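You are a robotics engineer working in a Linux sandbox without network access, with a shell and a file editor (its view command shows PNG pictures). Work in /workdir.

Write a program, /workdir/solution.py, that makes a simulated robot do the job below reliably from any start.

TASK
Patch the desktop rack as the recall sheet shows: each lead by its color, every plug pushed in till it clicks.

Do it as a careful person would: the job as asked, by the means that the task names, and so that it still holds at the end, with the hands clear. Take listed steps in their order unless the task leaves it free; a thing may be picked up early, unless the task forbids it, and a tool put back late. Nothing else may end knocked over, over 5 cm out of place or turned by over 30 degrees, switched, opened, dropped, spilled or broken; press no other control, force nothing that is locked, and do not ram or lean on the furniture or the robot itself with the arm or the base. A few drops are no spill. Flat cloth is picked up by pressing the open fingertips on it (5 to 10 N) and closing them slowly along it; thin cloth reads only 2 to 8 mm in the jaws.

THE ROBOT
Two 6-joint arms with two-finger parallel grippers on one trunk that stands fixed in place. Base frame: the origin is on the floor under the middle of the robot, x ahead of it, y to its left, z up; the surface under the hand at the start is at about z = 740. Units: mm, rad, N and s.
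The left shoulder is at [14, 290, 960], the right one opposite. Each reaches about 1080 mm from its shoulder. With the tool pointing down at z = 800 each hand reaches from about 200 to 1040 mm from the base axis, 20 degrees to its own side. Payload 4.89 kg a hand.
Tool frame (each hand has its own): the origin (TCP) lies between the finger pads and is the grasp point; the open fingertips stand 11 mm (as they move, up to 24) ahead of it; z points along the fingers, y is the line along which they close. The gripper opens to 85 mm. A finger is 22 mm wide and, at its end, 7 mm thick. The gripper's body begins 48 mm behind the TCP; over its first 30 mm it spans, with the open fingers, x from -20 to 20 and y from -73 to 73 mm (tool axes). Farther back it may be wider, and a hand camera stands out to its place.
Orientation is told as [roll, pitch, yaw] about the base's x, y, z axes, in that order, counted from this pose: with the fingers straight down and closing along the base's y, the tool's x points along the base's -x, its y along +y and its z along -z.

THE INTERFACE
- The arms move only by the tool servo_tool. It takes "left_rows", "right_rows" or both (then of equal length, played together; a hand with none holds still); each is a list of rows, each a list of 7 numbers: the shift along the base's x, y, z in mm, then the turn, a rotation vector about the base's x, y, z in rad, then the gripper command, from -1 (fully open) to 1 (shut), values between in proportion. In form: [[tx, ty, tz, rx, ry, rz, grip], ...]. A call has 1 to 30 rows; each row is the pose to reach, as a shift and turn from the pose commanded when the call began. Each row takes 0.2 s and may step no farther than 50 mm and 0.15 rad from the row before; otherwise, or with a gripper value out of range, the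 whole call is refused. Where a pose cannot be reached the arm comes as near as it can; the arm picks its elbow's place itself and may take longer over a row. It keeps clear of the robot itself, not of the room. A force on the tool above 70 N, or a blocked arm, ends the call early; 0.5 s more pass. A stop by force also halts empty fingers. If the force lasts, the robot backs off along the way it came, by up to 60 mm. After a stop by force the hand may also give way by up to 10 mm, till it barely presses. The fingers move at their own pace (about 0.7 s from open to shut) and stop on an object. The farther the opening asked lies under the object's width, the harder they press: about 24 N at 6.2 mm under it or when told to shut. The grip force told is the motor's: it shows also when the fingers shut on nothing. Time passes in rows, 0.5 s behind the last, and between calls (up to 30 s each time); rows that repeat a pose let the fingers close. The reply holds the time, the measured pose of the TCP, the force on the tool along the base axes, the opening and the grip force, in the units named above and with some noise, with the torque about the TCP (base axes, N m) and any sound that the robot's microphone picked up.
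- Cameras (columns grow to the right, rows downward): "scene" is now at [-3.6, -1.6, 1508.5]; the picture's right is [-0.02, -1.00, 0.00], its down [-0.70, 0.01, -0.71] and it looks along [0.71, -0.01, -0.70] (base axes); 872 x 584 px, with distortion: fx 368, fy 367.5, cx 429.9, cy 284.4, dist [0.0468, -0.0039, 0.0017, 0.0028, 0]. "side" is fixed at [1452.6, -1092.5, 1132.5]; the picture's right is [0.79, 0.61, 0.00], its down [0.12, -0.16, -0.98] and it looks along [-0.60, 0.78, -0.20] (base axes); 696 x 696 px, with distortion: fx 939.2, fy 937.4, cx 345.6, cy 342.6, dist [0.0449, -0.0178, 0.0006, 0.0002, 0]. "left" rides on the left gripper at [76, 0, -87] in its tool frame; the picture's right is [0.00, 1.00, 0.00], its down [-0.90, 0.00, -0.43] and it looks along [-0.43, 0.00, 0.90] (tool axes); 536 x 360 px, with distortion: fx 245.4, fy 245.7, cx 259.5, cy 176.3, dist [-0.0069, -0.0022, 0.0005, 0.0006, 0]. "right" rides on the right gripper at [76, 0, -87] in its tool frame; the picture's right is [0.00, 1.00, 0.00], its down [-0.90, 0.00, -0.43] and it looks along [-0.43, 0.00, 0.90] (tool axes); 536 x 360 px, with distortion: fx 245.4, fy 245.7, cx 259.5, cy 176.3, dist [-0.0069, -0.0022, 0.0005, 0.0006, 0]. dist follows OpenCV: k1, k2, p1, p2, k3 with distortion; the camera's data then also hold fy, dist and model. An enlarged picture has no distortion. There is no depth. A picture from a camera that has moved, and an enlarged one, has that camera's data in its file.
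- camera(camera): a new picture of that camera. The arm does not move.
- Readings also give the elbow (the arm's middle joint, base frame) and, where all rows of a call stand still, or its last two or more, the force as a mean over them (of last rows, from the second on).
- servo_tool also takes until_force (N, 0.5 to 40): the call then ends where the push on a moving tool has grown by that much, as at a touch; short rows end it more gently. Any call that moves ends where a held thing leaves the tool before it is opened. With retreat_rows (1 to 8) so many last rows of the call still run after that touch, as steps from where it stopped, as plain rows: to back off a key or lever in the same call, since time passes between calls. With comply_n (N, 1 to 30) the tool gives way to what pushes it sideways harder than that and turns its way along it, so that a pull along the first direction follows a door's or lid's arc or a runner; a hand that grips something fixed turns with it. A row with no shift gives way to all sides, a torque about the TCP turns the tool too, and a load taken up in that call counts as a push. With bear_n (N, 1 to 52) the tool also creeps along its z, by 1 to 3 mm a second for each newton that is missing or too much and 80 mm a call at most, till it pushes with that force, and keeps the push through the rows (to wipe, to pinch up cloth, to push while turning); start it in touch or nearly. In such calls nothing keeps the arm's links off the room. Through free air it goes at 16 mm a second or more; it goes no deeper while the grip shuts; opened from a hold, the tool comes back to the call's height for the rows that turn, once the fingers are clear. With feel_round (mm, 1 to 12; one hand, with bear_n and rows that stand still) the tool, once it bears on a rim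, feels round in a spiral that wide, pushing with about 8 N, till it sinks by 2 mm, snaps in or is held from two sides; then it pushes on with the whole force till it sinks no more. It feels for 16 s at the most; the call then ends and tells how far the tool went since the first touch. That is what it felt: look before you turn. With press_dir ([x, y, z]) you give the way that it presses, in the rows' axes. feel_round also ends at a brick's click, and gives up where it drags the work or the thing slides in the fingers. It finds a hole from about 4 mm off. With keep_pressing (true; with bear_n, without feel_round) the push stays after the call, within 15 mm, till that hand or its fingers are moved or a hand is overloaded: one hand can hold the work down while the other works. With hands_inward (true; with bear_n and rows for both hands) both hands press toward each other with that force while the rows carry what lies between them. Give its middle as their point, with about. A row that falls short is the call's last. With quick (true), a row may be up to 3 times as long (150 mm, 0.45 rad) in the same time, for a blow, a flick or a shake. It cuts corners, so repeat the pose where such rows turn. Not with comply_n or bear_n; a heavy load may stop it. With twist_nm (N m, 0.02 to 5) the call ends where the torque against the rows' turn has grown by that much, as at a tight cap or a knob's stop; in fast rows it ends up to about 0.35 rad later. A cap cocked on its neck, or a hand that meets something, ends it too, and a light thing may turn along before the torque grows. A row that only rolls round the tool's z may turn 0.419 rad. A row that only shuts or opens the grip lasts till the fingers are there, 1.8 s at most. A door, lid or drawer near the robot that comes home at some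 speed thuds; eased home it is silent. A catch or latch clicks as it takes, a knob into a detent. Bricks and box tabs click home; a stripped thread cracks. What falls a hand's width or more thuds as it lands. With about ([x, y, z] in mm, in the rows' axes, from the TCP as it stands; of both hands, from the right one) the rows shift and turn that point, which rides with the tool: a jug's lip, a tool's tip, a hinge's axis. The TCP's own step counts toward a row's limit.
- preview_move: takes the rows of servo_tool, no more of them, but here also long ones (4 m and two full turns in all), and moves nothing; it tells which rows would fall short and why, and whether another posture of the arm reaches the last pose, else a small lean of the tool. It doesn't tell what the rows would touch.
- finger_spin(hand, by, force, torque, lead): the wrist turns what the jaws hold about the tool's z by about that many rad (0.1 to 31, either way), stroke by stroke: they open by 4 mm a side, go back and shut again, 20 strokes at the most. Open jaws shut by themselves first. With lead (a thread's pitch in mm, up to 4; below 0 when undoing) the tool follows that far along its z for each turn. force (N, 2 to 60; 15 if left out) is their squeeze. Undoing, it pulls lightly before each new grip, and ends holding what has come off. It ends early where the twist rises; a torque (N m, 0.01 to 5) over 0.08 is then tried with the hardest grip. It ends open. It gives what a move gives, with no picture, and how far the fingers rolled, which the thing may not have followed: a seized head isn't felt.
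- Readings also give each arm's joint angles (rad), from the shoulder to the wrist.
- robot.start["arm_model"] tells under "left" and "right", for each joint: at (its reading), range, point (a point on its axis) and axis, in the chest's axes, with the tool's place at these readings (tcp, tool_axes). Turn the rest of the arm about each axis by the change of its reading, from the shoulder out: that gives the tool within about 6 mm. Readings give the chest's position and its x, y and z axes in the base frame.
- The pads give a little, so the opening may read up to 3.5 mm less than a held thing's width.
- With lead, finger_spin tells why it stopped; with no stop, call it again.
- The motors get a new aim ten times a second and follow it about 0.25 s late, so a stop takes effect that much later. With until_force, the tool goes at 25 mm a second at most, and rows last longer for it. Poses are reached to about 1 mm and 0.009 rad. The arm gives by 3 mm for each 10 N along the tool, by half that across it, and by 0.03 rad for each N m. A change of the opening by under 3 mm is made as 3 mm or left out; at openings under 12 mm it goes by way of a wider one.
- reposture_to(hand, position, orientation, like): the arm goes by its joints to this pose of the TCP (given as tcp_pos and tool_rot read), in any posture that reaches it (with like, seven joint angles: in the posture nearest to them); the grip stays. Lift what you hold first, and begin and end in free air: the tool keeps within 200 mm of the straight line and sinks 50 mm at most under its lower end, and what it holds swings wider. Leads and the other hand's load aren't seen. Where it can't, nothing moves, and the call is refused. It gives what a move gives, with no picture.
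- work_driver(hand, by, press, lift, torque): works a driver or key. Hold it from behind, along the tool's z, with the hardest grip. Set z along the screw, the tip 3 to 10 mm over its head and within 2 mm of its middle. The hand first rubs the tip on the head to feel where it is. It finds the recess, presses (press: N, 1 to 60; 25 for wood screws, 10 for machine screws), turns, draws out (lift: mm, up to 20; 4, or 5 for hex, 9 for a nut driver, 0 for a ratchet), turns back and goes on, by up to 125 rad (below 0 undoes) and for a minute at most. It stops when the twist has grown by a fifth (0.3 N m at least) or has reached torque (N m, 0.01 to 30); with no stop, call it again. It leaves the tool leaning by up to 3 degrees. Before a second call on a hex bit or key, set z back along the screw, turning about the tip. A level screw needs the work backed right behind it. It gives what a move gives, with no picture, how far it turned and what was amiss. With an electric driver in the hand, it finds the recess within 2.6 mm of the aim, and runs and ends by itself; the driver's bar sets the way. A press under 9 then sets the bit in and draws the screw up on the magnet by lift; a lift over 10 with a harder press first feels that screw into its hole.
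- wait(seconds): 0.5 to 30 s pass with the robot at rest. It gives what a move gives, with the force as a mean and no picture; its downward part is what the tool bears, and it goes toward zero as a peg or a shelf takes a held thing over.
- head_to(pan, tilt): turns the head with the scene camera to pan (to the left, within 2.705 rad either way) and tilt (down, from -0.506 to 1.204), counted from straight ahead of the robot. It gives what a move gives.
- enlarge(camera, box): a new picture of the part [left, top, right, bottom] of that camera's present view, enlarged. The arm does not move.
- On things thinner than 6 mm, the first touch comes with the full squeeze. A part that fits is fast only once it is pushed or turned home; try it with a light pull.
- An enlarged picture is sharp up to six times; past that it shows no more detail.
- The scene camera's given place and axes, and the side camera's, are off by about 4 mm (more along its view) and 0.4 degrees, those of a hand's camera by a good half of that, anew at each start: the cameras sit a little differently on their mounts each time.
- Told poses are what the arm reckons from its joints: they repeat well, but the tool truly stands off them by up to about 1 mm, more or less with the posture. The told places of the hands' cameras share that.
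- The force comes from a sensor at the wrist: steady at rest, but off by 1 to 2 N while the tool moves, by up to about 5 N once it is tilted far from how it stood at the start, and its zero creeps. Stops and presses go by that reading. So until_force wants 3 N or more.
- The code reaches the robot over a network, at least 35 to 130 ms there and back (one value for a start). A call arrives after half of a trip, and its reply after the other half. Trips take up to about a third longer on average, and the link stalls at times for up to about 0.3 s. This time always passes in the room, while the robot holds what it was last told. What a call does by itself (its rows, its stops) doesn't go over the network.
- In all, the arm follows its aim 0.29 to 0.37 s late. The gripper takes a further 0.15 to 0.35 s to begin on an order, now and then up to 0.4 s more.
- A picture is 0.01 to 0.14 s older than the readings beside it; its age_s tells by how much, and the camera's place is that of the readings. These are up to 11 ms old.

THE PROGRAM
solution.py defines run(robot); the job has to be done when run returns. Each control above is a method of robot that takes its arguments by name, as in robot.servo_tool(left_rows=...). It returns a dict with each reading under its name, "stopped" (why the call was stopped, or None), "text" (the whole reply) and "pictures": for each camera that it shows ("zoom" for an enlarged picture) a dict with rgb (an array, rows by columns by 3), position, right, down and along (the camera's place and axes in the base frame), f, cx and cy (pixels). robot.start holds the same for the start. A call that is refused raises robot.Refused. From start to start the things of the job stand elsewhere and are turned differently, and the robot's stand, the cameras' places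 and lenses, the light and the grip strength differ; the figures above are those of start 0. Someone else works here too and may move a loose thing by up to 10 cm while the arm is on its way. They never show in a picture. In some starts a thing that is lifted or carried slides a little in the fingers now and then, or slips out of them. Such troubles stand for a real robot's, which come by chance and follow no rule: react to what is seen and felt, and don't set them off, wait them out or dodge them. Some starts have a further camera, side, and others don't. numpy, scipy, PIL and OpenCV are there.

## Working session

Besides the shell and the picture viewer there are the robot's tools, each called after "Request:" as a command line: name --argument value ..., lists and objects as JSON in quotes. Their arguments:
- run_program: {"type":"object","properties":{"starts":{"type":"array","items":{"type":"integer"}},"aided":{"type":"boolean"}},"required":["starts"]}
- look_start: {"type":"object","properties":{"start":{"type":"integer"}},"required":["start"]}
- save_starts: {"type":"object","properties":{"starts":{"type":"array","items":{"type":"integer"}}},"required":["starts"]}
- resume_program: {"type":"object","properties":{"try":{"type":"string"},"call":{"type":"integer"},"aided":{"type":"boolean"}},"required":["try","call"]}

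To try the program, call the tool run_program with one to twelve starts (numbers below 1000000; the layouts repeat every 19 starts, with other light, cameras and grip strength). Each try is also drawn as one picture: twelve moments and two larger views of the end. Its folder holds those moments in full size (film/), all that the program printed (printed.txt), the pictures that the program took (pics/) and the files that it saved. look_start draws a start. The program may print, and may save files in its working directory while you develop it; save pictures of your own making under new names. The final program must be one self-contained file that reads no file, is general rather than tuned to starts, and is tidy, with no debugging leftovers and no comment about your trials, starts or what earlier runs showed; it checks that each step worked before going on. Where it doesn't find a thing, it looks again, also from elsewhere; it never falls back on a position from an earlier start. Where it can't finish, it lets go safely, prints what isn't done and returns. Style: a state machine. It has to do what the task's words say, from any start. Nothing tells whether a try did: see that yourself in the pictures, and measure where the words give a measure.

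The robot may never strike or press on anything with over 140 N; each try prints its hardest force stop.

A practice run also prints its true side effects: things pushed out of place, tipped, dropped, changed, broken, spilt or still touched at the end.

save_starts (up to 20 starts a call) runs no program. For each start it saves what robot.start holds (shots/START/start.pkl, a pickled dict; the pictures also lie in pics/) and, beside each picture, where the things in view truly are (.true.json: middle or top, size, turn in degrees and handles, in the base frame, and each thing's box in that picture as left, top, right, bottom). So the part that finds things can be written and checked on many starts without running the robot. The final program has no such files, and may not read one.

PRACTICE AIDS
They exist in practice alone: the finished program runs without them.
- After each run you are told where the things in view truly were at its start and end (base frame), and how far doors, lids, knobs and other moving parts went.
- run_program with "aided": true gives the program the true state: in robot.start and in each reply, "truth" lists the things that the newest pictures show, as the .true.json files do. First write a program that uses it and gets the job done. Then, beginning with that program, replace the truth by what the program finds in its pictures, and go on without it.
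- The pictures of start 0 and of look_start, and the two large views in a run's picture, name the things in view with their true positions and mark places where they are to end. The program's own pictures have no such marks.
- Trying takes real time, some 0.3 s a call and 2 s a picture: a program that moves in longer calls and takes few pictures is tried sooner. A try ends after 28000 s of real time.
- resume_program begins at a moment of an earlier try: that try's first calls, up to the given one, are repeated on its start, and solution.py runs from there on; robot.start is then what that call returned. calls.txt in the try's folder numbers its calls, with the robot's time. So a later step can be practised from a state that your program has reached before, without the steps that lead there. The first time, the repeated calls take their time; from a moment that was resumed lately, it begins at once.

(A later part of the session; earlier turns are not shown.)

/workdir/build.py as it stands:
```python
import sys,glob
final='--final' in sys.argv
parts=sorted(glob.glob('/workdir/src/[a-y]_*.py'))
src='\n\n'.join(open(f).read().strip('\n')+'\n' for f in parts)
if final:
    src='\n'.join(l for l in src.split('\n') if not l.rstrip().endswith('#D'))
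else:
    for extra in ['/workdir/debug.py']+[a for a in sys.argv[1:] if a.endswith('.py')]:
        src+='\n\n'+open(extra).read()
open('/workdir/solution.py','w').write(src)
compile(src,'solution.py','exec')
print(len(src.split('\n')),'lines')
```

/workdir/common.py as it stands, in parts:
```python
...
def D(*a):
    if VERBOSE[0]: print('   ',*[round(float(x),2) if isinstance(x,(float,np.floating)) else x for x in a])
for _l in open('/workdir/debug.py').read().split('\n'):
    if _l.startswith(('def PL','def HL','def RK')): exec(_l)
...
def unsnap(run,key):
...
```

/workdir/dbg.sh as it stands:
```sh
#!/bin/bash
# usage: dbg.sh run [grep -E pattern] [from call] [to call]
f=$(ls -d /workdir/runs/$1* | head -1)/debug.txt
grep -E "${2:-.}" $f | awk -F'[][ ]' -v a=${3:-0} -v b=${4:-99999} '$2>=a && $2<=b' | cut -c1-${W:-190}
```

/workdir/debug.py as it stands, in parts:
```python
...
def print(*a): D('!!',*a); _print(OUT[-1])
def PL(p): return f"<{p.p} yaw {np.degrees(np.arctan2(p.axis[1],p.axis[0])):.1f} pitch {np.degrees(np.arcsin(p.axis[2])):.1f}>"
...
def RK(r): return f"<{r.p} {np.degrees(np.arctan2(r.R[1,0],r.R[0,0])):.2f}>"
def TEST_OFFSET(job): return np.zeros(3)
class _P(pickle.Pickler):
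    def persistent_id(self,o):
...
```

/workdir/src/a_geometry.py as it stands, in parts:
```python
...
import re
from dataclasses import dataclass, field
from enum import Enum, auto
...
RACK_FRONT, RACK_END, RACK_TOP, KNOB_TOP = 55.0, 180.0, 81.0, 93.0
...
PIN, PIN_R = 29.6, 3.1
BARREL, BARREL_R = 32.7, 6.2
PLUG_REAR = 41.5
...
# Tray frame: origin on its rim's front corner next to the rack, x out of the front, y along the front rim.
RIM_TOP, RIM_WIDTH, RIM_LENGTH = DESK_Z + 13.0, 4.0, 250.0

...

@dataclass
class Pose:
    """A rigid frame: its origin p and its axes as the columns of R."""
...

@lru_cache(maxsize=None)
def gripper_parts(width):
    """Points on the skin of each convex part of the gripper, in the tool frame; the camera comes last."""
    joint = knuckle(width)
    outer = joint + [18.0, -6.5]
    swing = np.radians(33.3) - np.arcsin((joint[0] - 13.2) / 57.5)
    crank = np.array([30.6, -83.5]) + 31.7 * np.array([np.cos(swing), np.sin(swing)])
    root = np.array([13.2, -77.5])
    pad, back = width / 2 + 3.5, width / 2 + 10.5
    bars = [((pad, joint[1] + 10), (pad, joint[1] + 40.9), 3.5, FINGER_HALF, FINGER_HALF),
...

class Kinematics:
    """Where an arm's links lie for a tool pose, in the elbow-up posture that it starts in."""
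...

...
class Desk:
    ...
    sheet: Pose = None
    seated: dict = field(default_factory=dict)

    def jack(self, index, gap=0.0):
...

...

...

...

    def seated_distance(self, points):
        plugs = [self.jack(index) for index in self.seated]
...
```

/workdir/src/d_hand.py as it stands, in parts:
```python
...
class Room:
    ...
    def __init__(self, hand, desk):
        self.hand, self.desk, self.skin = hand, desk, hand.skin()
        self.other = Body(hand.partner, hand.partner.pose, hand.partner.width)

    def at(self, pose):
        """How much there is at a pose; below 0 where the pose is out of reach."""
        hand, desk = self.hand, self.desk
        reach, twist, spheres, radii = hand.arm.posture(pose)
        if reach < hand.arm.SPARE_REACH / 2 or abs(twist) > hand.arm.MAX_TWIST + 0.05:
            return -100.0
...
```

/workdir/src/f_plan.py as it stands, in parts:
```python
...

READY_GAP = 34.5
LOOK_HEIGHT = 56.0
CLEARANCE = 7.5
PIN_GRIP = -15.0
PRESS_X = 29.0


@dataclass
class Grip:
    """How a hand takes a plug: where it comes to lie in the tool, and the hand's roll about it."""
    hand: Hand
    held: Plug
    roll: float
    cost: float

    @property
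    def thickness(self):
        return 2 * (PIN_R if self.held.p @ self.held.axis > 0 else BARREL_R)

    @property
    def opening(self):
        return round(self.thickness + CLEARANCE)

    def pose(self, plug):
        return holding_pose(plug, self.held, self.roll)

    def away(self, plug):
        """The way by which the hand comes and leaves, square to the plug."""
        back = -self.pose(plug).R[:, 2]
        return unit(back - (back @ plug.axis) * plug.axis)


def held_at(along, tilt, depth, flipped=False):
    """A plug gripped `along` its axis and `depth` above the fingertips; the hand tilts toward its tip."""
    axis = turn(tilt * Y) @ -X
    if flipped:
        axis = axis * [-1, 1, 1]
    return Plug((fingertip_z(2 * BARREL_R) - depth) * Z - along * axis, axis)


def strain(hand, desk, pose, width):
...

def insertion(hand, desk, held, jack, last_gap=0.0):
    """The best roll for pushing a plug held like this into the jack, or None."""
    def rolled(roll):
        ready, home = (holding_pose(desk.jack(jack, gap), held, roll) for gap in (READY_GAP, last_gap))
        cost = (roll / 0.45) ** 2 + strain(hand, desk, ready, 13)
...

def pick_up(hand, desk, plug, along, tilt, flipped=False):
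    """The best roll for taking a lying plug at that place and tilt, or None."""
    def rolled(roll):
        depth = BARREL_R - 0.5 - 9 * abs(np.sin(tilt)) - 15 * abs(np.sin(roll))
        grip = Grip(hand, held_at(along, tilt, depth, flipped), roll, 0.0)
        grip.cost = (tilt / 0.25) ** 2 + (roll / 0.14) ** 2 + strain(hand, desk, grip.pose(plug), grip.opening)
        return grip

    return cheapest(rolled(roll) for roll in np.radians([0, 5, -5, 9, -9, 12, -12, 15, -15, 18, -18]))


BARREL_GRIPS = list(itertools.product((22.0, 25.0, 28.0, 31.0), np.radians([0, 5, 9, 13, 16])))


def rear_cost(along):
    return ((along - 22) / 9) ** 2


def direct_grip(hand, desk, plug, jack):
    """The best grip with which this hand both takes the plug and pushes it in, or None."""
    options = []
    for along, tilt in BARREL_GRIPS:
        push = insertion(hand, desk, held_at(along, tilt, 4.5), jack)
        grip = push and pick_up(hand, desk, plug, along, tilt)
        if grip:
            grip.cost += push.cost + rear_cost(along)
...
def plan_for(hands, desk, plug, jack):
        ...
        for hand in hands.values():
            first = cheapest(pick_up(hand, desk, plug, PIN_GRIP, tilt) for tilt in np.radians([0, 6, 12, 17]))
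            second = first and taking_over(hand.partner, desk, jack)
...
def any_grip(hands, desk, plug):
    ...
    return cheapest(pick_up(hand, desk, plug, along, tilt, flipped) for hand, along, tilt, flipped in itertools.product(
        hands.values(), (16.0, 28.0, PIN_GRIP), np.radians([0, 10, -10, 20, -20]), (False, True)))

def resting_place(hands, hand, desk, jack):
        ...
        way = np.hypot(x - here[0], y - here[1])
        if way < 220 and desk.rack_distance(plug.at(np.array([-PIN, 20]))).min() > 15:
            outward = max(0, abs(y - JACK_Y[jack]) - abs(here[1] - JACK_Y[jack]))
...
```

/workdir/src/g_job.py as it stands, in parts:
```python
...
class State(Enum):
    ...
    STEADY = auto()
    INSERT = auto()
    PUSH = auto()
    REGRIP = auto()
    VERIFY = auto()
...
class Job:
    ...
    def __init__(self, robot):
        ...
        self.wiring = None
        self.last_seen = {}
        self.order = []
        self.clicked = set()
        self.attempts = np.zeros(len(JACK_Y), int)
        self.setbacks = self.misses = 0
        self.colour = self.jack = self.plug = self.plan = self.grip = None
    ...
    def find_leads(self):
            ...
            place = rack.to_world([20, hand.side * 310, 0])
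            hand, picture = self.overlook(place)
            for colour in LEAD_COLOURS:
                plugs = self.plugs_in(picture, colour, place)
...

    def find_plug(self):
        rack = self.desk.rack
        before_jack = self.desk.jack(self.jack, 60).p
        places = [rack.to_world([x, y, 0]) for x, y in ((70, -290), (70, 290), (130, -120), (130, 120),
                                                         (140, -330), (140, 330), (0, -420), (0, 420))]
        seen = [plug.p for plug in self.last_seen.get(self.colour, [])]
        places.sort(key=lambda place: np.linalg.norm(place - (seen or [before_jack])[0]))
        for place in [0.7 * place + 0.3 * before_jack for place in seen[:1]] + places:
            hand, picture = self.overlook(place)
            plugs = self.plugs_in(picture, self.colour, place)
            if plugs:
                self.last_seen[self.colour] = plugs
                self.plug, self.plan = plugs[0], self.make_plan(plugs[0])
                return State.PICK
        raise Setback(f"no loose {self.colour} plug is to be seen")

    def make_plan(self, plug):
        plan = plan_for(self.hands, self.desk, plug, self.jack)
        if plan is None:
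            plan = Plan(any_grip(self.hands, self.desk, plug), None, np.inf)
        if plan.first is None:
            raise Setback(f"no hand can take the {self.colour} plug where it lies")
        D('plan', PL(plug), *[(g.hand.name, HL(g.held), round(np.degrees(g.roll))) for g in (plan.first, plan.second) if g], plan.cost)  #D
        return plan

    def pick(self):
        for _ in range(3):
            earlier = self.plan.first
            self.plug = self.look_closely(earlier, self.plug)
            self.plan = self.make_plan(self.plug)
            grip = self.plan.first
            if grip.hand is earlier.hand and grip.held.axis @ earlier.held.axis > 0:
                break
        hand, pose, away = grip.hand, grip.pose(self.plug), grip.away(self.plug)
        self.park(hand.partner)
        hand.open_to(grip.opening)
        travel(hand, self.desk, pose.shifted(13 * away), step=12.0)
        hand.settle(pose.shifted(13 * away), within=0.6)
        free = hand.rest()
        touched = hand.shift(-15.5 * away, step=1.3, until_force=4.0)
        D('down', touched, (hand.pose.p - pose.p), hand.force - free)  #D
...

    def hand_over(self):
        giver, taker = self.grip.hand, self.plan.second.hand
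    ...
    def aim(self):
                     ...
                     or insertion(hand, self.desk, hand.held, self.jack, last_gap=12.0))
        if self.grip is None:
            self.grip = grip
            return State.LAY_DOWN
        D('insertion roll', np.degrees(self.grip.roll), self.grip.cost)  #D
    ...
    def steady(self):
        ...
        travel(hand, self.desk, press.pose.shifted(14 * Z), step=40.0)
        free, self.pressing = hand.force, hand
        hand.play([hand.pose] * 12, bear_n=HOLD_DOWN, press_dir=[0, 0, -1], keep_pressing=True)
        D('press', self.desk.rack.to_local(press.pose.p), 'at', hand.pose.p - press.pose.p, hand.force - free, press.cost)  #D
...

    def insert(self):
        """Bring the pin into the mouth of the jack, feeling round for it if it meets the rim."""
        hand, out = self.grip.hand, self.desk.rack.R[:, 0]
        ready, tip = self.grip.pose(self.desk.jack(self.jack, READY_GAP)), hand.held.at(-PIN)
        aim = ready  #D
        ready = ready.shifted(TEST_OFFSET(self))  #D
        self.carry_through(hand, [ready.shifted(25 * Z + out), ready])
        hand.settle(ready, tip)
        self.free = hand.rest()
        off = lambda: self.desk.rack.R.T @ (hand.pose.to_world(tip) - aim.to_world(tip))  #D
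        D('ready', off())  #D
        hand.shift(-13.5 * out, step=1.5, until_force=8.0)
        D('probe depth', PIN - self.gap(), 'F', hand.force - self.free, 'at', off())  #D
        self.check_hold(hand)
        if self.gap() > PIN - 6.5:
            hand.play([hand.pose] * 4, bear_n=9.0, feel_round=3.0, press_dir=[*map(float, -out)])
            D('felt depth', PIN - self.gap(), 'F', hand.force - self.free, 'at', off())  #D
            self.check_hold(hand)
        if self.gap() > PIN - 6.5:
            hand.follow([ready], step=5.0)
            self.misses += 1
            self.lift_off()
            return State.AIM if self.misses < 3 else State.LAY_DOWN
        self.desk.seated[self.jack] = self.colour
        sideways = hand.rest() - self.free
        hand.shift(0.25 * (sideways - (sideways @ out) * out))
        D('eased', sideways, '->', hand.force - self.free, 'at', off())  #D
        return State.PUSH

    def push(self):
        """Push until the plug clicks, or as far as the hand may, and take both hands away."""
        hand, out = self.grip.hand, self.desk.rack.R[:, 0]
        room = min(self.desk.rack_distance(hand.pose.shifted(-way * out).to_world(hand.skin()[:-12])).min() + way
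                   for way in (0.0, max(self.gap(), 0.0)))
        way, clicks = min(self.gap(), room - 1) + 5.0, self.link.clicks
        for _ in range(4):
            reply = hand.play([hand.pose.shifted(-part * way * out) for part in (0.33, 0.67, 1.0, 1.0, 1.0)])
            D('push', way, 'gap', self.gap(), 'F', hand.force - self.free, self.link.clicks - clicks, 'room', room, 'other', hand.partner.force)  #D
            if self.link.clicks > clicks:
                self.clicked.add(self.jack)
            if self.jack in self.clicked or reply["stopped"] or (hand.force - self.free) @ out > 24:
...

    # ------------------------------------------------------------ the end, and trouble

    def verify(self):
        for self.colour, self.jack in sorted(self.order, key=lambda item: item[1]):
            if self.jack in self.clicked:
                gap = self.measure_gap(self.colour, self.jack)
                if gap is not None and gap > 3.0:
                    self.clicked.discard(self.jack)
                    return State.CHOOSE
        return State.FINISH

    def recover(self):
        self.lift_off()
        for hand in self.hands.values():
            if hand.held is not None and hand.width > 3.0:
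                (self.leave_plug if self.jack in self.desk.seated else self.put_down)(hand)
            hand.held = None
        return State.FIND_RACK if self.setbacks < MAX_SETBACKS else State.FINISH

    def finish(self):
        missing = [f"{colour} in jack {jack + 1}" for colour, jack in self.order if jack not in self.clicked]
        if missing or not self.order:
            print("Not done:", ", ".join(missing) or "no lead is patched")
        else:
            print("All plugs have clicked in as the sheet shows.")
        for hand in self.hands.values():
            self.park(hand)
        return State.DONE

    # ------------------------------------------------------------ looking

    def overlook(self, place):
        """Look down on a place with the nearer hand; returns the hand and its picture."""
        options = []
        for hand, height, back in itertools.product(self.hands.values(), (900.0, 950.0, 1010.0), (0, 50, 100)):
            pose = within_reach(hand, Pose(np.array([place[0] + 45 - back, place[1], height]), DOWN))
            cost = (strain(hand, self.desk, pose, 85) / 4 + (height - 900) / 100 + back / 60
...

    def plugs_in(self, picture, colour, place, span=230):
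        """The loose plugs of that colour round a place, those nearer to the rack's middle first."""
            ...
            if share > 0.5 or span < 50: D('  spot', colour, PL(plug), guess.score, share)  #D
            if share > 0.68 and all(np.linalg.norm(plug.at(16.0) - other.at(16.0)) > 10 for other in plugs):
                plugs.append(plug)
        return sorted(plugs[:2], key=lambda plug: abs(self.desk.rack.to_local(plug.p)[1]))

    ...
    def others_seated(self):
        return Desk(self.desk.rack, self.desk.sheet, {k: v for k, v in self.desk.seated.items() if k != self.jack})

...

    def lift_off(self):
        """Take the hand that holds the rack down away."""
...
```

```bash
cd /workdir && python3 - <<'E'
def sub(path, *pairs):
    s=open(path).read()
    for a,b in pairs:
        assert s.count(a)==1,(path,a,s.count(a))
        s=s.replace(a,b)
    open(path,'w').write(s)
open('edit.py','w').write('''def sub(path, *pairs):
    s=open(path).read()
    for a,b in pairs:
        assert s.count(a)==1,(path,a,s.count(a))
        s=s.replace(a,b)
    open(path,'w').write(s)
def between(path, a, b, new):
    s=open(path).read()
    assert s.count(a)==1,(a,s.count(a))
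    i=s.index(a); j=s.index(b,i+1) if b else len(s)
    open(path,'w').write(s[:i]+new+s[j:])
''')
from edit import *
sub('src/a_geometry.py',
("DESK_Z + 13.0, 4.0, 250.0","DESK_Z + 14.0, 4.0, 250.0"),
("    seated: dict = field(default_factory=dict)\n","    trays: list = field(default_factory=list)\n    seated: dict = field(default_factory=dict)\n    failed_grips: list = field(default_factory=list)\n"),
("    def seated_distance(",'''    def rim_distance(self, points):
        """The least distance to the trays' rims that face the rack and the front."""
        bars = [np.array([RIM_LENGTH, RIM_WIDTH, 20]) / 2, np.array([RIM_WIDTH, RIM_LENGTH, 20]) / 2]
        return min((box_distance(tray.to_local(points), half * [-1, 1, -1], half).min()
                    for tray in self.trays for half in bars), default=np.inf)

    def seated_distance('''),
("class Kinematics:",'''@lru_cache(maxsize=None)
def footprint(width):
    """Points on the two fingers' ends and on the way that they sweep in closing by 7 mm."""
    across = np.linspace(width / 2 - 3.5, width / 2 + FINGER_THICK, 5)
    return np.array(list(itertools.product(np.linspace(-FINGER_HALF, FINGER_HALF, 9), [*across, *-across],
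                                           [fingertip_z(width)])))


class Kinematics:'''))

sub('src/d_hand.py',
("""        self.other = Body(hand.partner, hand.partner.pose, hand.partner.width)
""","""        self.other = Body(hand.partner, hand.partner.pose, hand.partner.width)
        reach, twist = hand.arm.posture(hand.pose)[:2]
        self.least_reach = min(hand.arm.SPARE_REACH / 2, reach - 2)
        self.most_twist = max(hand.arm.MAX_TWIST, abs(twist)) + 0.05
"""),
("if reach < hand.arm.SPARE_REACH / 2 or abs(twist) > hand.arm.MAX_TWIST + 0.05:","if reach < self.least_reach or abs(twist) > self.most_twist:"))

between('src/f_plan.py','READY_GAP =','def held_at','''READY_GAP = 34.5
LOOK_HEIGHT = 56.0
CLEARANCE = 7.5
PIN_GRIP, REAR_GRIP = -15.0, 46.0
PRESS_X = 29.0


@dataclass
class Grip:
    """How a hand takes a plug: where it comes to lie in the tool, and the hand's roll about it."""
    hand: Hand
    held: Plug
    roll: float
    cost: float

    @property
    def along(self):
        """Where on the plug's axis the middle of the fingers is."""
        return -self.held.p[0] / self.held.axis[0]

    @property
    def depth(self):
        """How far the fingertips reach past the plug's axis, at their best corner."""
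        return fingertip_z(2 * BARREL_R) - self.held.at(self.along)[2] + 6 * abs(self.held.axis[2])

    @property
    def thickness(self):
        return 2 * (BARREL_R if 0 < self.along < PLUG_REAR else PIN_R)

    @property
    def opening(self):
        return round(2 * (BARREL_R if self.along > 0 else PIN_R) + CLEARANCE)

    def pose(self, plug):
        return holding_pose(plug, self.held, self.roll)

    def away(self, plug):
        """The way by which the hand comes and leaves, square to the plug."""
        back = -self.pose(plug).R[:, 2]
        return unit(back - (back @ plug.axis) * plug.axis)


''')
between('src/f_plan.py','def pick_up','def rear_cost','''def pick_up(hand, desk, plug, along, tilt, flipped=False):
    """The best roll for taking a lying plug at that place and tilt, or None.

    Next to a tray's rim the hand may stand a little aside."""
    def rolled(roll, aside):
        depth = BARREL_R - 0.5 - 9 * abs(np.sin(tilt)) - 15 * abs(np.sin(roll))
        held = held_at(along, tilt, depth, flipped)
        grip = Grip(hand, Plug(held.p + aside * Y, held.axis), roll, 0.0)
        pose = grip.pose(plug)
        on_rim = np.clip(1 - desk.rim_distance(pose.to_world(footprint(grip.opening))) / 1.5, 0, 2)
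        grip.cost = ((tilt / 0.25) ** 2 + (roll / 0.14) ** 2 + abs(aside) / 4 + 4 * on_rim ** 2 + 5 * failures
                     + strain(hand, desk, pose, grip.opening))
        return grip

    middle = plug.at(along)
    failures = sum(np.linalg.norm((middle - place)[:2]) < 8 for place in desk.failed_grips)
    asides = (0, -1.8, 1.8) if desk.rim_distance(middle[None]) < 24 else (0,)
    return cheapest(rolled(roll, aside) for roll in np.radians([0, 5, -5, 9, -9, 12, -12, 15, -15, 18, -18])
                    for aside in asides)


BARREL_GRIPS = list(itertools.product((18.0, 22.0, 25.0, 28.0, 31.0), np.radians([0, 5, 9, 13, 16])))


''')
sub('src/f_plan.py',
("@dataclass\nclass Press:",'''def from_behind(hands, desk, jack):
    """The best grip behind the barrel, where the fingers cannot slide, on a plug that stands in the jack; or None."""
    options = []
    for hand, tilt in itertools.product(hands.values(), np.radians([0, 7, 14, 20, 26])):
        push = insertion(hand, desk, held_at(REAR_GRIP, tilt, 6.5), jack, first_gap=18.0)
        if push:
            push.cost += (tilt / 0.3) ** 2
            options.append(push)
    return cheapest(options)


@dataclass
class Press:'''),
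("def insertion(hand, desk, held, jack, last_gap=0.0):","def insertion(hand, desk, held, jack, first_gap=READY_GAP, last_gap=0.0):"),
("for gap in (READY_GAP, last_gap))","for gap in (first_gap, last_gap))"),
("np.radians([0, 6, 12, 17]))","np.radians([0, 6, 12, 18, 24, 30]))"),
("(16.0, 28.0, PIN_GRIP), np.radians([0, 10, -10, 20, -20]), (False, True)))","(12.0, 22.0, 30.0, PIN_GRIP), np.radians([0, 10, -10, 20, -20, 28, -28, 36, -36]),\n        (False, True)))"),
("(strain" if False else "        if way < 220 and desk.rack_distance(plug.at(np.array([-PIN, 20]))).min() > 15:",
 "        spine = plug.at(np.arange(-PIN, PLUG_REAR, 10.0))\n        if way < 220 and desk.rack_distance(spine).min() > 15 and desk.rim_distance(spine) > 22:"))

G='src/g_job.py'
sub(G,
("    INSERT = auto()\n","    INSERT = auto()\n    ADVANCE = auto()\n"),
("        self.last_seen = {}\n","        self.last_seen = {}\n        self.phantoms = []\n"),
("self.setbacks = self.misses = 0","self.setbacks = self.misses = self.clicks_before = 0"),
("""            hand, picture = self.overlook(place)
            for colour in LEAD_COLOURS:""","""            _, picture = self.overlook(place)
            picture.cover(self.desk.rack_corners())
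            tray = find_tray(picture, self.desk.rack, hand.side)
            self.desk.trays += [tray] if tray else []
            D('tray', tray and (rack.to_local(tray.p), tray.score))  #D
            for colour in LEAD_COLOURS:"""))
between(G,'    def find_plug(self):','    def hand_over(self):','''    def find_plug(self):
        """Look where the plug should be, then all round the rack. What has proved false before comes last."""
        rack = self.desk.rack
        before_jack = self.desk.jack(self.jack, 60).p
        places = [rack.to_world([x, y, 0]) for x, y in ((70, -290), (70, 290), (130, -120), (130, 120), (110, 0),
                                                         (140, -330), (140, 330), (0, -420), (0, 420))]
        seen = [plug.p for plug in self.last_seen.get(self.colour, [])]
        places.sort(key=lambda place: np.linalg.norm(place - (seen or [before_jack])[0]))
        doubtful = []
        for place in [0.7 * place + 0.3 * before_jack for place in seen[:1]] + places:
            plugs = self.plugs_in(self.overlook(place)[1], self.colour, place)
            for plug in plugs:
                plan = self.make_plan(plug)
                doubts = sum(np.linalg.norm(plug.p - phantom) < 20 for phantom in self.phantoms)
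                if plan and not doubts:
                    self.last_seen[self.colour] = [plug] + [other for other in plugs if other is not plug]
                    self.plug, self.plan = plug, plan
                    return State.PICK
                doubtful += [(doubts, plug, plan)] if plan else []
        if not doubtful:
            raise Setback(f"no loose {self.colour} plug is to be seen where a hand can take it")
        _, self.plug, self.plan = min(doubtful, key=lambda option: option[0])
        return State.PICK

    def make_plan(self, plug):
        """How to bring the plug into its jack, or else just to a better place; None if no hand can take it."""
        plan = plan_for(self.hands, self.desk, plug, self.jack)
        if plan is None or plan.first.cost > 9:
            grip = any_grip(self.hands, self.desk, plug)
            if grip and (plan is None or grip.cost + 6 < plan.first.cost):
                plan = Plan(grip, None, np.inf)
        D('plan', PL(plug), *[(g.hand.name, HL(g.held), round(np.degrees(g.roll)), round(float(g.cost), 1)) for g in (plan.first, plan.second) if g] if plan else [], plan and plan.cost)  #D
        return plan

    def pick(self):
        for _ in range(3):
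            earlier = self.plan.first
            self.plug = self.look_closely(earlier, self.plug)
            self.plan = self.make_plan(self.plug)
            if self.plan is None:
                raise Setback(f"no hand can take the {self.colour} plug where it lies")
            grip = self.plan.first
            if grip.hand is earlier.hand and grip.held.axis[0] * earlier.held.axis[0] > 0:
                break
        hand, pose, away = grip.hand, grip.pose(self.plug), grip.away(self.plug)
        self.park(hand.partner)
        hand.open_to(grip.opening)
        travel(hand, self.desk, pose.shifted(13 * away), step=12.0)
        hand.settle(pose.shifted(13 * away), within=0.6)
        free = hand.rest()
        touched = hand.shift(-15.5 * away, step=1.3, until_force=4.0)
        D('down', bool(touched), (hand.pose.p - pose.p), 'tips z', hand.pose.to_world(footprint(20))[:, 2].min(), 'rim', self.desk.rim_distance(hand.pose.to_world(footprint(grip.opening))))  #D
        if touched:
            hand.ease(free)
            hand.shift(0.4 * away)
        self.desk.failed_grips.append(self.plug.at(grip.along))
        self.close_on(grip, self.plug)
        self.desk.failed_grips.pop()
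        self.carry_through(hand, [hand.pose.shifted(28 * away)])
        self.last_seen[self.colour] = self.last_seen[self.colour][1:] or [self.plug]
        if self.plan.cost == np.inf:
            return State.LAY_DOWN
        return State.HAND_OVER if self.plan.second else State.AIM

    def look_closely(self, grip, plug):
        """The lying plug, seen anew from just above it."""
        hand = grip.hand
        self.park(hand.partner)
        end = plug.at(38.0 if grip.held.axis[0] < 0 else -26.0)
        pose = grip.pose(plug)
        over = (end - pose.p) @ plug.axis * plug.axis + 42 * grip.away(plug)
        hand.open_to(grip.opening + 8)
        travel(hand, self.desk, within_reach(hand, pose.shifted(over)))
        picture = hand.look(np.vstack([plug.at(np.array([-42, 54])) + 20 * side for side in (X, -X, Y, -Y)]))
        plugs = self.plugs_in(picture, self.colour, plug.at(16.0), span=22, enough=0.58)
        self.desk.trays = [fit_tray(picture, tray) for tray in self.desk.trays]
        if not plugs:
            self.phantoms.append(plug.p)
            raise Setback(f"the {self.colour} plug is not where it was seen")
        return min(plugs, key=lambda found: np.linalg.norm(found.p - plug.p))

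    def close_on(self, grip, plug):
        hand = grip.hand
        hand.open_to(0.0)
        D('closed', hand.width, hand.link.readings[hand.name + '_grasp_force'])  #D
        if not grip.thickness - 0.7 < hand.width < grip.opening - CLEARANCE + 2:
            hand.open_to(grip.opening)
            hand.shift(30 * grip.away(plug))
            raise Setback("the jaws did not close on the plug")
        held = plug.into(hand.pose)
        hand.held, self.grip = Plug(held.p * [1, 0, 1], unit(held.axis * [1, 0, 1])), grip

''')
sub(G,
("""        if self.grip is None:
            self.grip = grip
""","""        if self.grip is None or self.grip.depth < 1.0:
            self.grip = grip
"""),
("        free, self.pressing = hand.force, hand\n","        free, self.pressing, self.clicks_before = hand.force, hand, self.link.clicks\n"))
between(G,'    def insert(self):','    # ------------------------------------------------------------ the end','''    def insert(self):
        """Bring the pin into the mouth of the jack, feeling round for it if it meets the rim."""
        hand, out = self.grip.hand, self.desk.rack.R[:, 0]
        ready, tip = self.grip.pose(self.desk.jack(self.jack, READY_GAP)).shifted(-0.7 * Z), hand.held.at(-PIN)
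        self.aimed = ready  #D
        ready = ready.shifted(TEST_OFFSET(self))  #D
        self.carry_through(hand, [ready.shifted(25 * Z + out), ready])
        hand.settle(ready, tip)
        self.free = hand.rest()
        hand.shift(-13.5 * out, step=1.5, until_force=8.0)
        D('probe', *STATUS(self))  #D
        self.check_hold(hand)
        if self.depth() < 6.5:
            hand.play([hand.pose] * 4, bear_n=9.0, feel_round=3.0, press_dir=[*map(float, -out)])
            D('felt', *STATUS(self))  #D
            self.check_hold(hand)
        return State.ADVANCE if self.depth() > 6.5 else self.withdraw()

    def advance(self):
        """Ease the pin past the jack's first contact, which catches it when it stands askew."""
        hand, out = self.grip.hand, self.desk.rack.R[:, 0]
        caught = None
        for nudge in (0.0, -0.9, -0.9, 2.7, 0.0):
            if self.depth() > (15.5 if caught else 13.5):
                self.desk.seated[self.jack] = self.colour
                return State.PUSH
            push = hand.rest() - self.free
            centred = hand.pose.shifted(0.25 * (push - (push @ out) * out) + nudge * Z)
            caught = hand.follow([centred.shifted((self.depth() - depth) * out) for depth in (7.0, 17.5)],
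                                 step=1.5, until_force=11.0)
            D('advance', bool(caught), 'from', push, *STATUS(self))  #D
            self.check_hold(hand)
        return self.withdraw()

    def withdraw(self):
        """Back out of a jack that does not take the pin, to aim anew."""
        self.misses += 1
        self.back_out(self.grip.hand)
        self.lift_off()
        return State.AIM if self.misses < 3 else State.LAY_DOWN

    def push(self):
        """Push until the plug clicks, or as far as the hand may, and take both hands away."""
        hand, out = self.grip.hand, self.desk.rack.R[:, 0]
        stroke = -(min(PIN - self.depth(), self.room_ahead(hand)) + 7.0) * out - 0.8 * Z
        for _ in range(4):
            stopped = hand.play([hand.pose.shifted(part * stroke) for part in (0.33, 0.67, 1.0, 1.0, 1.0)])["stopped"]
            D('push', *STATUS(self), 'click', self.link.clicks - self.clicks_before, 'room', self.room_ahead(hand), 'w', hand.width)  #D
            if self.link.clicks > self.clicks_before:
                self.clicked.add(self.jack)
            if self.jack in self.clicked or stopped or (hand.force - self.free) @ out > 24 or not self.room_ahead(hand):
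                break
            stroke = -3.0 * out
        hand.ease(self.free)
        self.leave_plug(hand)
        self.lift_off()
        return State.CHOOSE

    def regrip(self):
        """Take a plug that stands in its jack short of home from behind."""
        gap = self.measure_gap(self.colour, self.jack)
        if gap is None:
            del self.desk.seated[self.jack]
            return State.CHOOSE
        if gap < 0.0 and self.attempts[self.jack] > 2:
            self.clicked.add(self.jack)
            return State.CHOOSE
        desk = self.others_seated()
        grip = from_behind(self.hands, desk, self.jack) or cheapest(
            taking_over(hand, desk, self.jack) for hand in self.hands.values())
        if grip is None:
            raise Setback(f"no hand reaches jack {self.jack + 1}")
        hand, plug = grip.hand, self.desk.jack(self.jack, gap)
        pose, away = grip.pose(plug), grip.away(plug)
        D('regrip', hand.name, HL(grip.held), np.degrees(grip.roll), grip.cost)  #D
        self.park(hand.partner)
        hand.open_to(grip.opening + 3)
        travel(hand, self.desk, within_reach(hand, pose.shifted(25 * away)), step=15.0)
        hand.settle(pose.shifted(16 * away), within=0.6)
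        if hand.shift(-16 * away, step=3.0, until_force=5.0):
            hand.shift(30 * away)
            raise Setback("the hand met something beside the plug")
        hand.settle(pose, within=0.6)
        self.free = hand.rest()
        self.close_on(grip, plug)
        return State.STEADY

    def depth(self):
        """How deep the held plug's pin is in the jack."""
        hand, home = self.grip.hand, self.desk.jack(self.jack)
        return PIN - (hand.held.out_of(hand.pose).p - home.p) @ home.axis

    def room_ahead(self, hand):
        """How far the gripper can go toward the rack before it touches it."""
        points, out = hand.pose.to_world(gripper_points(round(hand.width))), self.desk.rack.R[:, 0]
        return next((way for way in range(40) if self.desk.rack_distance(points - way * out).min() < 0), 40)

''')
between(G,'    def verify(self):','    # ------------------------------------------------------------ looking','''    def verify(self):
        """See that every plug that has clicked is still home."""
        for self.colour, self.jack in sorted(self.order, key=lambda item: item[1]):
            if self.jack in self.clicked:
                gap = self.measure_gap(self.colour, self.jack)
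                if gap is None or gap > 2.0:
                    self.clicked.discard(self.jack)
                    return State.CHOOSE
        return State.FINISH

    def recover(self):
        """Let go of the plug, in its jack or on the desk, and begin again by looking."""
        holding = [hand for hand in self.hands.values() if hand.held is not None and hand.width > 3.0]
        in_jack = self.jack in self.desk.seated
        for hand in holding:
            (self.leave_plug if in_jack else self.back_out)(hand)
        self.lift_off()
        for hand in [] if in_jack else holding:
            self.put_down(hand)
        for hand in self.hands.values():
            hand.held = None
        return State.FIND_RACK if self.setbacks < MAX_SETBACKS else State.FINISH

    def finish(self):
        missing = [f"{colour} in jack {jack + 1}" for colour, jack in self.order if jack not in self.clicked]
        if missing or not self.order:
            print("Not done:", ", ".join(missing) or "no lead is patched")
        else:
            print("All plugs have clicked in as the sheet shows.")
        for hand in self.hands.values():
            self.park(hand)
        return State.DONE

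''')
sub(G,
("def plugs_in(self, picture, colour, place, span=230):","def plugs_in(self, picture, colour, place, span=230, enough=0.68):"),
("""            if share > 0.68 and all(np.linalg.norm(plug.at(16.0) - other.at(16.0)) > 10 for other in plugs):
                plugs.append(plug)
""","""            if share > enough and all(np.linalg.norm(plug.at(16.0) - other.at(16.0)) > 10 for other in plugs):
                level = unit(plug.axis * [1, 1, 0])
                plugs.append(plug if abs(plug.axis[2]) > 0.1 else Plug(plug.at(16.0) - 16 * level, level))
"""),
("return Desk(self.desk.rack, self.desk.sheet, {k: v for k, v in self.desk.seated.items() if k != self.jack})",
 "return replace(self.desk, seated={jack: paint for jack, paint in self.desk.seated.items() if jack != self.jack})"),
("    def lift_off(self):",'''    def back_out(self, hand):
        """Draw a held plug that touches the rack's face, or is in a jack, clear of it."""
        rack, tip = self.desk.rack, hand.held.out_of(hand.pose).at(-PIN)
        if self.desk.rack_distance(tip) < 4 and rack.to_local(tip)[0] > 0:
            hand.shift((RACK_FRONT + 7 - rack.to_local(tip)[0]) * rack.R[:, 0], step=5.0)

    def lift_off(self):'''))
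sub('src/a_geometry.py',("import dataclass, field","import dataclass, field, replace"))
sub('debug.py',("class _P(",'''def STATUS(job):
    h,Rk=job.grip.hand,job.desk.rack.R; tip=h.held.at(-PIN)
    return 'depth',job.depth(),'F',h.force-job.free,'at',(Rk.T@(h.pose.to_world(tip)-job.desk.jack(job.jack).p))[1:]
class _P('''))
E
python3 build.py && cat > t_plan.py <<'E'
from common import *
import time
job,st=unsnap('013_start0',(133,'PICK')) if False else unsnap('013_start0',[k for k in pickle.load(open('runs/013_start0/log.pkl','rb'))['snaps'] if k[1]=='PICK'][3])
job.desk.trays=[Pose(job.desk.rack.to_world([185,207.5,14]),np.eye(3))]; job.desk.failed_grips=[]
plug=Plug(np.array([763.9,184.4,751.5]),turn(np.radians(-18.9)*Z)@X)
t=time.time(); job.make_plan(plug); print(time.time()-t)
t=time.time(); g=any_grip(job.hands,job.desk,plug); print(time.time()-t, HL(g.held),g.cost)
job,st=unsnap('012_start12',(661,'RECOVER')); job.desk.trays=[]; job.desk.failed_grips=[]
t=time.time(); job.make_plan(job.last_seen['white'][0]); print(time.time()-t)
E
python3 t_plan.py
```

```text
1800 lines
    plan <[763.9 184.4 751.5] yaw -18.9 pitch 0.0> ('left', '<d 22.0 y -1.80 depth 3.4 tilt 0.0 yaw 0.0>', -9, 1.8) 1.81
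3.2926712036132812
5.510353088378906 <d -15.0 y 0.00 depth 4.4 tilt 0.0 yaw 0.0> 0.38854262727896494
    plan <[977.4 -10.8 747.8] yaw -50.0 pitch 2.1> ('left', '<d 12.7 y 0.00 depth 1.5 tilt 28.0 yaw 0.0>', 0, 5.7) inf
1.9178972244262695
```

```bash
cd /workdir && python3 - <<'E'
from common import *
job,st=unsnap('013_start0',[k for k in pickle.load(open('runs/013_start0/log.pkl','rb'))['snaps'] if k[1]=='PICK'][3])
print(RK(job.desk.rack))
job.desk.trays=[Pose(job.desk.rack.to_world([185,207.5,14]),np.eye(3))]; job.desk.failed_grips=[]
plug=Plug(np.array([763.9,184.4,751.5]),turn(np.radians(-18.9)*Z)@X)
g=job.make_plan(plug).first
t=job.desk.trays[0]; print(t.p, t.to_local(plug.at(33.0)))
P=t.to_local(g.pose(plug).to_world(footprint(20))); print(P[P[:,1].argsort()[:4]])
E
```

```text
<[718.4 -44.9 739.8] -2.73>
    plan <[763.9 184.4 751.5] yaw -18.9 pitch 0.0> ('left', '<d 22.0 y -1.80 depth 3.4 tilt 0.0 yaw 0.0>', -9, 1.8) 1.81
[913.1 153.6 753.8] [-117.9   20.1   -2.3]
[[-123.     5.5   -3.1]
 [-125.6    6.3   -3.1]
 [-128.2    7.2   -3.1]
 [-122.1    7.9   -3.5]]
```

```bash
cd /workdir && W=150 ./dbg.sh 013_start0 ' track | rack ' | head -32
```

```text
[4 t8 p0] rack <[724.4 -43.5 742.3] -2.04> 0.62 0.86
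[10 t15 p4] track <[719.8 -45.1 740.5] -2.04> shown 0.23 share 0.99
[14 t26 p6] track <[720.2 -44.5 740. ] -2.04> shown 0.13 share 1.0
[17 t35 p7] track <[720.2 -44.2 739.7] -2.14> shown 0.46 share 0.92
[32 t68 p9] track <[720.7 -44.1 739.6] -2.13> shown 0.28 share 0.9
[55 t112 p11] track <[719.9 -44.3 739.7] -2.31> shown 0.47 share 0.92
[70 t149 p13] track <[720.2 -43.9 739.7] -2.33> shown 0.4 share 0.92
[93 t199 p15] track <[718.1 -44.8 739.9] -2.75> shown 0.34 share 0.84
[108 t237 p17] track <[719.  -44.5 740. ] -2.71> shown 0.27 share 0.93
[130 t279 p19] track <[718.4 -44.9 739.8] -2.73> shown 0.35 share 0.81
[149 t314 p21] rack <[720.  -44.3 741.1] -2.53> 0.65 0.86
[152 t324 p22] track <[719.  -44.8 739.7] -2.78> shown 0.27 share 0.9
[168 t359 p24] rack <[720.2 -44.3 741.1] -2.51> 0.65 0.85
[171 t367 p25] track <[718.8 -44.9 739.6] -2.76> shown 0.27 share 0.92
[186 t405 p27] track <[719.  -44.5 740.2] -2.67> shown 0.36 share 0.9
[198 t438 p29] rack <[719.9 -44.3 741.1] -2.50> 0.66 0.87
[201 t446 p30] track <[718.7 -44.8 739.5] -2.76> shown 0.27 share 0.92
[213 t480 p32] track <[719.5 -43.5 740. ] -2.66> shown 0.33 share 0.94
[237 t529 p34] track <[719.3 -44.1 739.7] -2.71> shown 0.37 share 0.99
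[252 t566 p36] track <[719.6 -44.3 739.4] -2.66> shown 0.32 share 0.97
[271 t604 p38] track <[719.2 -44.2 739.5] -2.74> shown 0.39 share 0.99
[286 t645 p40] track <[719.4 -43.8 739.6] -2.68> shown 0.35 share 0.86
[309 t694 p42] track <[717.8 -44.8 740. ] -2.90> shown 0.17 share 0.95
[327 t738 p44] track <[718.4 -44.8 739.7] -3.04> shown 0.21 share 0.91
[347 t778 p46] track <[718.  -44.7 740. ] -2.84> shown 0.19 share 0.93
[360 t816 p48] track <[718.1 -44.9 740. ] -2.89> shown 0.34 share 0.87
[383 t871 p50] track <[717.9 -44.9 740.6] -2.88> shown 0.28 share 0.97
[398 t914 p52] track <[718.4 -44.2 739.8] -2.88> shown 0.36 share 0.87
[420 t957 p54] track <[717.5 -44.6 740. ] -3.07> shown 0.32 share 0.99
[433 t999 p56] track <[718.2 -43.8 740.1] -3.00> shown 0.27 share 0.9
[455 t1041 p58] track <[718.2 -44.2 739.4] -2.97> shown 0.44 share 0.94
[460 t1045 p62] track <[718.  -44.2 739.8] -2.94> shown 0.57 share 0.92
```

```bash
cd /workdir && cat > x_test.py <<'E'
MAX_SETBACKS=8
_push=Job.push
def push(self):
    if len(self.clicked) in (1,6,9) and self.attempts[self.jack]==1:
        hand=self.grip.hand; hand.ease(self.free); self.leave_plug(hand); self.lift_off(); return State.CHOOSE
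    return _push(self)
Job.push=push
E
python3 build.py x_test.py
```

```text
1809 lines
```

Request:
run_program --starts '[23,21]'

```text
start 23: the program ran to its end; ended at 1029 s after 474 calls; force stops 0; side effects: none; picture: runs/017_start23/film.png
truly, at the start (base frame, mm): red lead middle [980.0, -143.0, 748.0]; red plug middle [855.0, -163.0, 751.0], turned 90.0 degrees; red plug middle [855.0, -123.0, 751.0], turned 90.0 degrees; yellow lead middle [981.0, -219.0, 748.0]; yellow plug middle [856.0, -239.0, 751.0], turned 90.0 degrees; yellow plug middle [855.0, -199.0, 751.0], turned 90.0 degrees; green lead middle [981.0, -295.0, 748.0]; green plug middle [856.0, -315.0, 751.0], turned 90.0 degrees; green plug middle [856.0, -275.0, 751.0], turned 90.0 degrees; white lead middle [974.0, 375.0, 748.0]; white plug middle [849.0, 355.0, 751.0], turned 90.0 degrees; white plug middle [849.0, 395.0, 751.0], turned 90.0 degrees; blue lead middle [974.0, 475.0, 748.0]; blue plug middle [849.0, 455.0, 751.0], turned 90.0 degrees; blue plug middle [849.0, 495.0, 751.0], turned 90.0 degrees; recall sheet middle [675.0, 100.0, 873.0], turned 90.0 degrees
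truly, at the end (base frame, mm): red lead middle [1010.0, -9.0, 761.0]; red plug middle [901.0, 47.0, 784.0], turned 89.0 degrees; red plug middle [901.0, -57.0, 784.0], turned 90.0 degrees; yellow lead middle [1012.0, 31.0, 766.0]; yellow plug middle [901.0, 82.0, 784.0], turned 88.0 degrees; yellow plug middle [901.0, -22.0, 784.0], turned 90.0 degrees; green lead middle [1001.0, 102.0, 779.0]; green plug middle [901.0, 187.0, 784.0], turned -88.0 degrees; green plug middle [901.0, 13.0, 784.0], turned 90.0 degrees; white lead middle [1010.0, 175.0, 764.0]; white plug middle [901.0, 222.0, 784.0], turned 90.0 degrees; white plug middle [901.0, 118.0, 784.0], turned 90.0 degrees; blue lead middle [1010.0, 209.0, 765.0]; blue plug middle [901.0, 257.0, 784.0], turned 90.0 degrees; blue plug middle [901.0, 153.0, 784.0], turned 90.0 degrees; teal t-shirt middle [710.0, 690.0, 767.0], its own corners (two of the hem, then the upper outer ends) [[687.0, 741.0, 748.0], [716.0, 686.0, 747.0], [648.0, 658.0, 746.0], [825.0, 734.0, 746.0]], the middle of its top edge [745.0, 645.0, 747.0], 22% lying open
[473 t1024 p66] !! All plugs have clicked in as the sheet shows.
calls 474 pics 67 real s 893

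start 21: the program ran to its end; ended at 952 s after 430 calls; force stops 0; side effects: none; picture: runs/017_start21/film.png
truly, at the start (base frame, mm): red lead middle [824.0, -195.0, 748.0]; red plug middle [700.0, -221.0, 751.0], turned 93.0 degrees; red plug middle [698.0, -181.0, 751.0], turned 93.0 degrees; yellow lead middle [828.0, -271.0, 748.0]; yellow plug middle [704.0, -297.0, 751.0], turned 93.0 degrees; yellow plug middle [702.0, -257.0, 751.0], turned 93.0 degrees; green lead middle [832.0, -347.0, 748.0]; green plug middle [708.0, -373.0, 751.0], turned 93.0 degrees; green plug middle [706.0, -333.0, 751.0], turned 93.0 degrees; white lead middle [824.0, 325.0, 748.0]; white plug middle [699.0, 305.0, 751.0], turned 90.0 degrees; white plug middle [699.0, 345.0, 751.0], turned 90.0 degrees; blue lead middle [824.0, 425.0, 748.0]; blue plug middle [699.0, 405.0, 751.0], turned 90.0 degrees; blue plug middle [699.0, 445.0, 751.0], turned 90.0 degrees; recall sheet middle [525.0, 50.0, 873.0], turned 90.0 degrees
truly, at the end (base frame, mm): red lead middle [863.0, -55.0, 764.0]; red plug middle [754.0, 3.0, 784.0], turned 91.0 degrees; red plug middle [756.0, -101.0, 784.0], turned 91.0 degrees; yellow lead middle [865.0, -15.0, 767.0]; yellow plug middle [753.0, 38.0, 784.0], turned 91.0 degrees; yellow plug middle [755.0, -66.0, 784.0], turned 91.0 degrees; green lead middle [852.0, 59.0, 777.0]; green plug middle [752.0, 144.0, 784.0], turned 91.0 degrees; green plug middle [755.0, -31.0, 784.0], turned 91.0 degrees; white lead middle [861.0, 133.0, 765.0]; white plug middle [751.0, 178.0, 784.0], turned 91.0 degrees; white plug middle [753.0, 74.0, 784.0], turned 91.0 degrees; blue lead middle [861.0, 167.0, 765.0]; blue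 plug middle [751.0, 213.0, 784.0], turned 91.0 degrees; blue plug middle [752.0, 109.0, 784.0], turned 91.0 degrees; teal t-shirt middle [560.0, 640.0, 767.0], its own corners (two of the hem, then the upper outer ends) [[537.0, 691.0, 748.0], [566.0, 636.0, 747.0], [498.0, 608.0, 746.0], [675.0, 684.0, 746.0]], the middle of its top edge [595.0, 595.0, 747.0], 22% lying open
[429 t949 p63] !! All plugs have clicked in as the sheet shows.
calls 430 pics 64 real s 880
```

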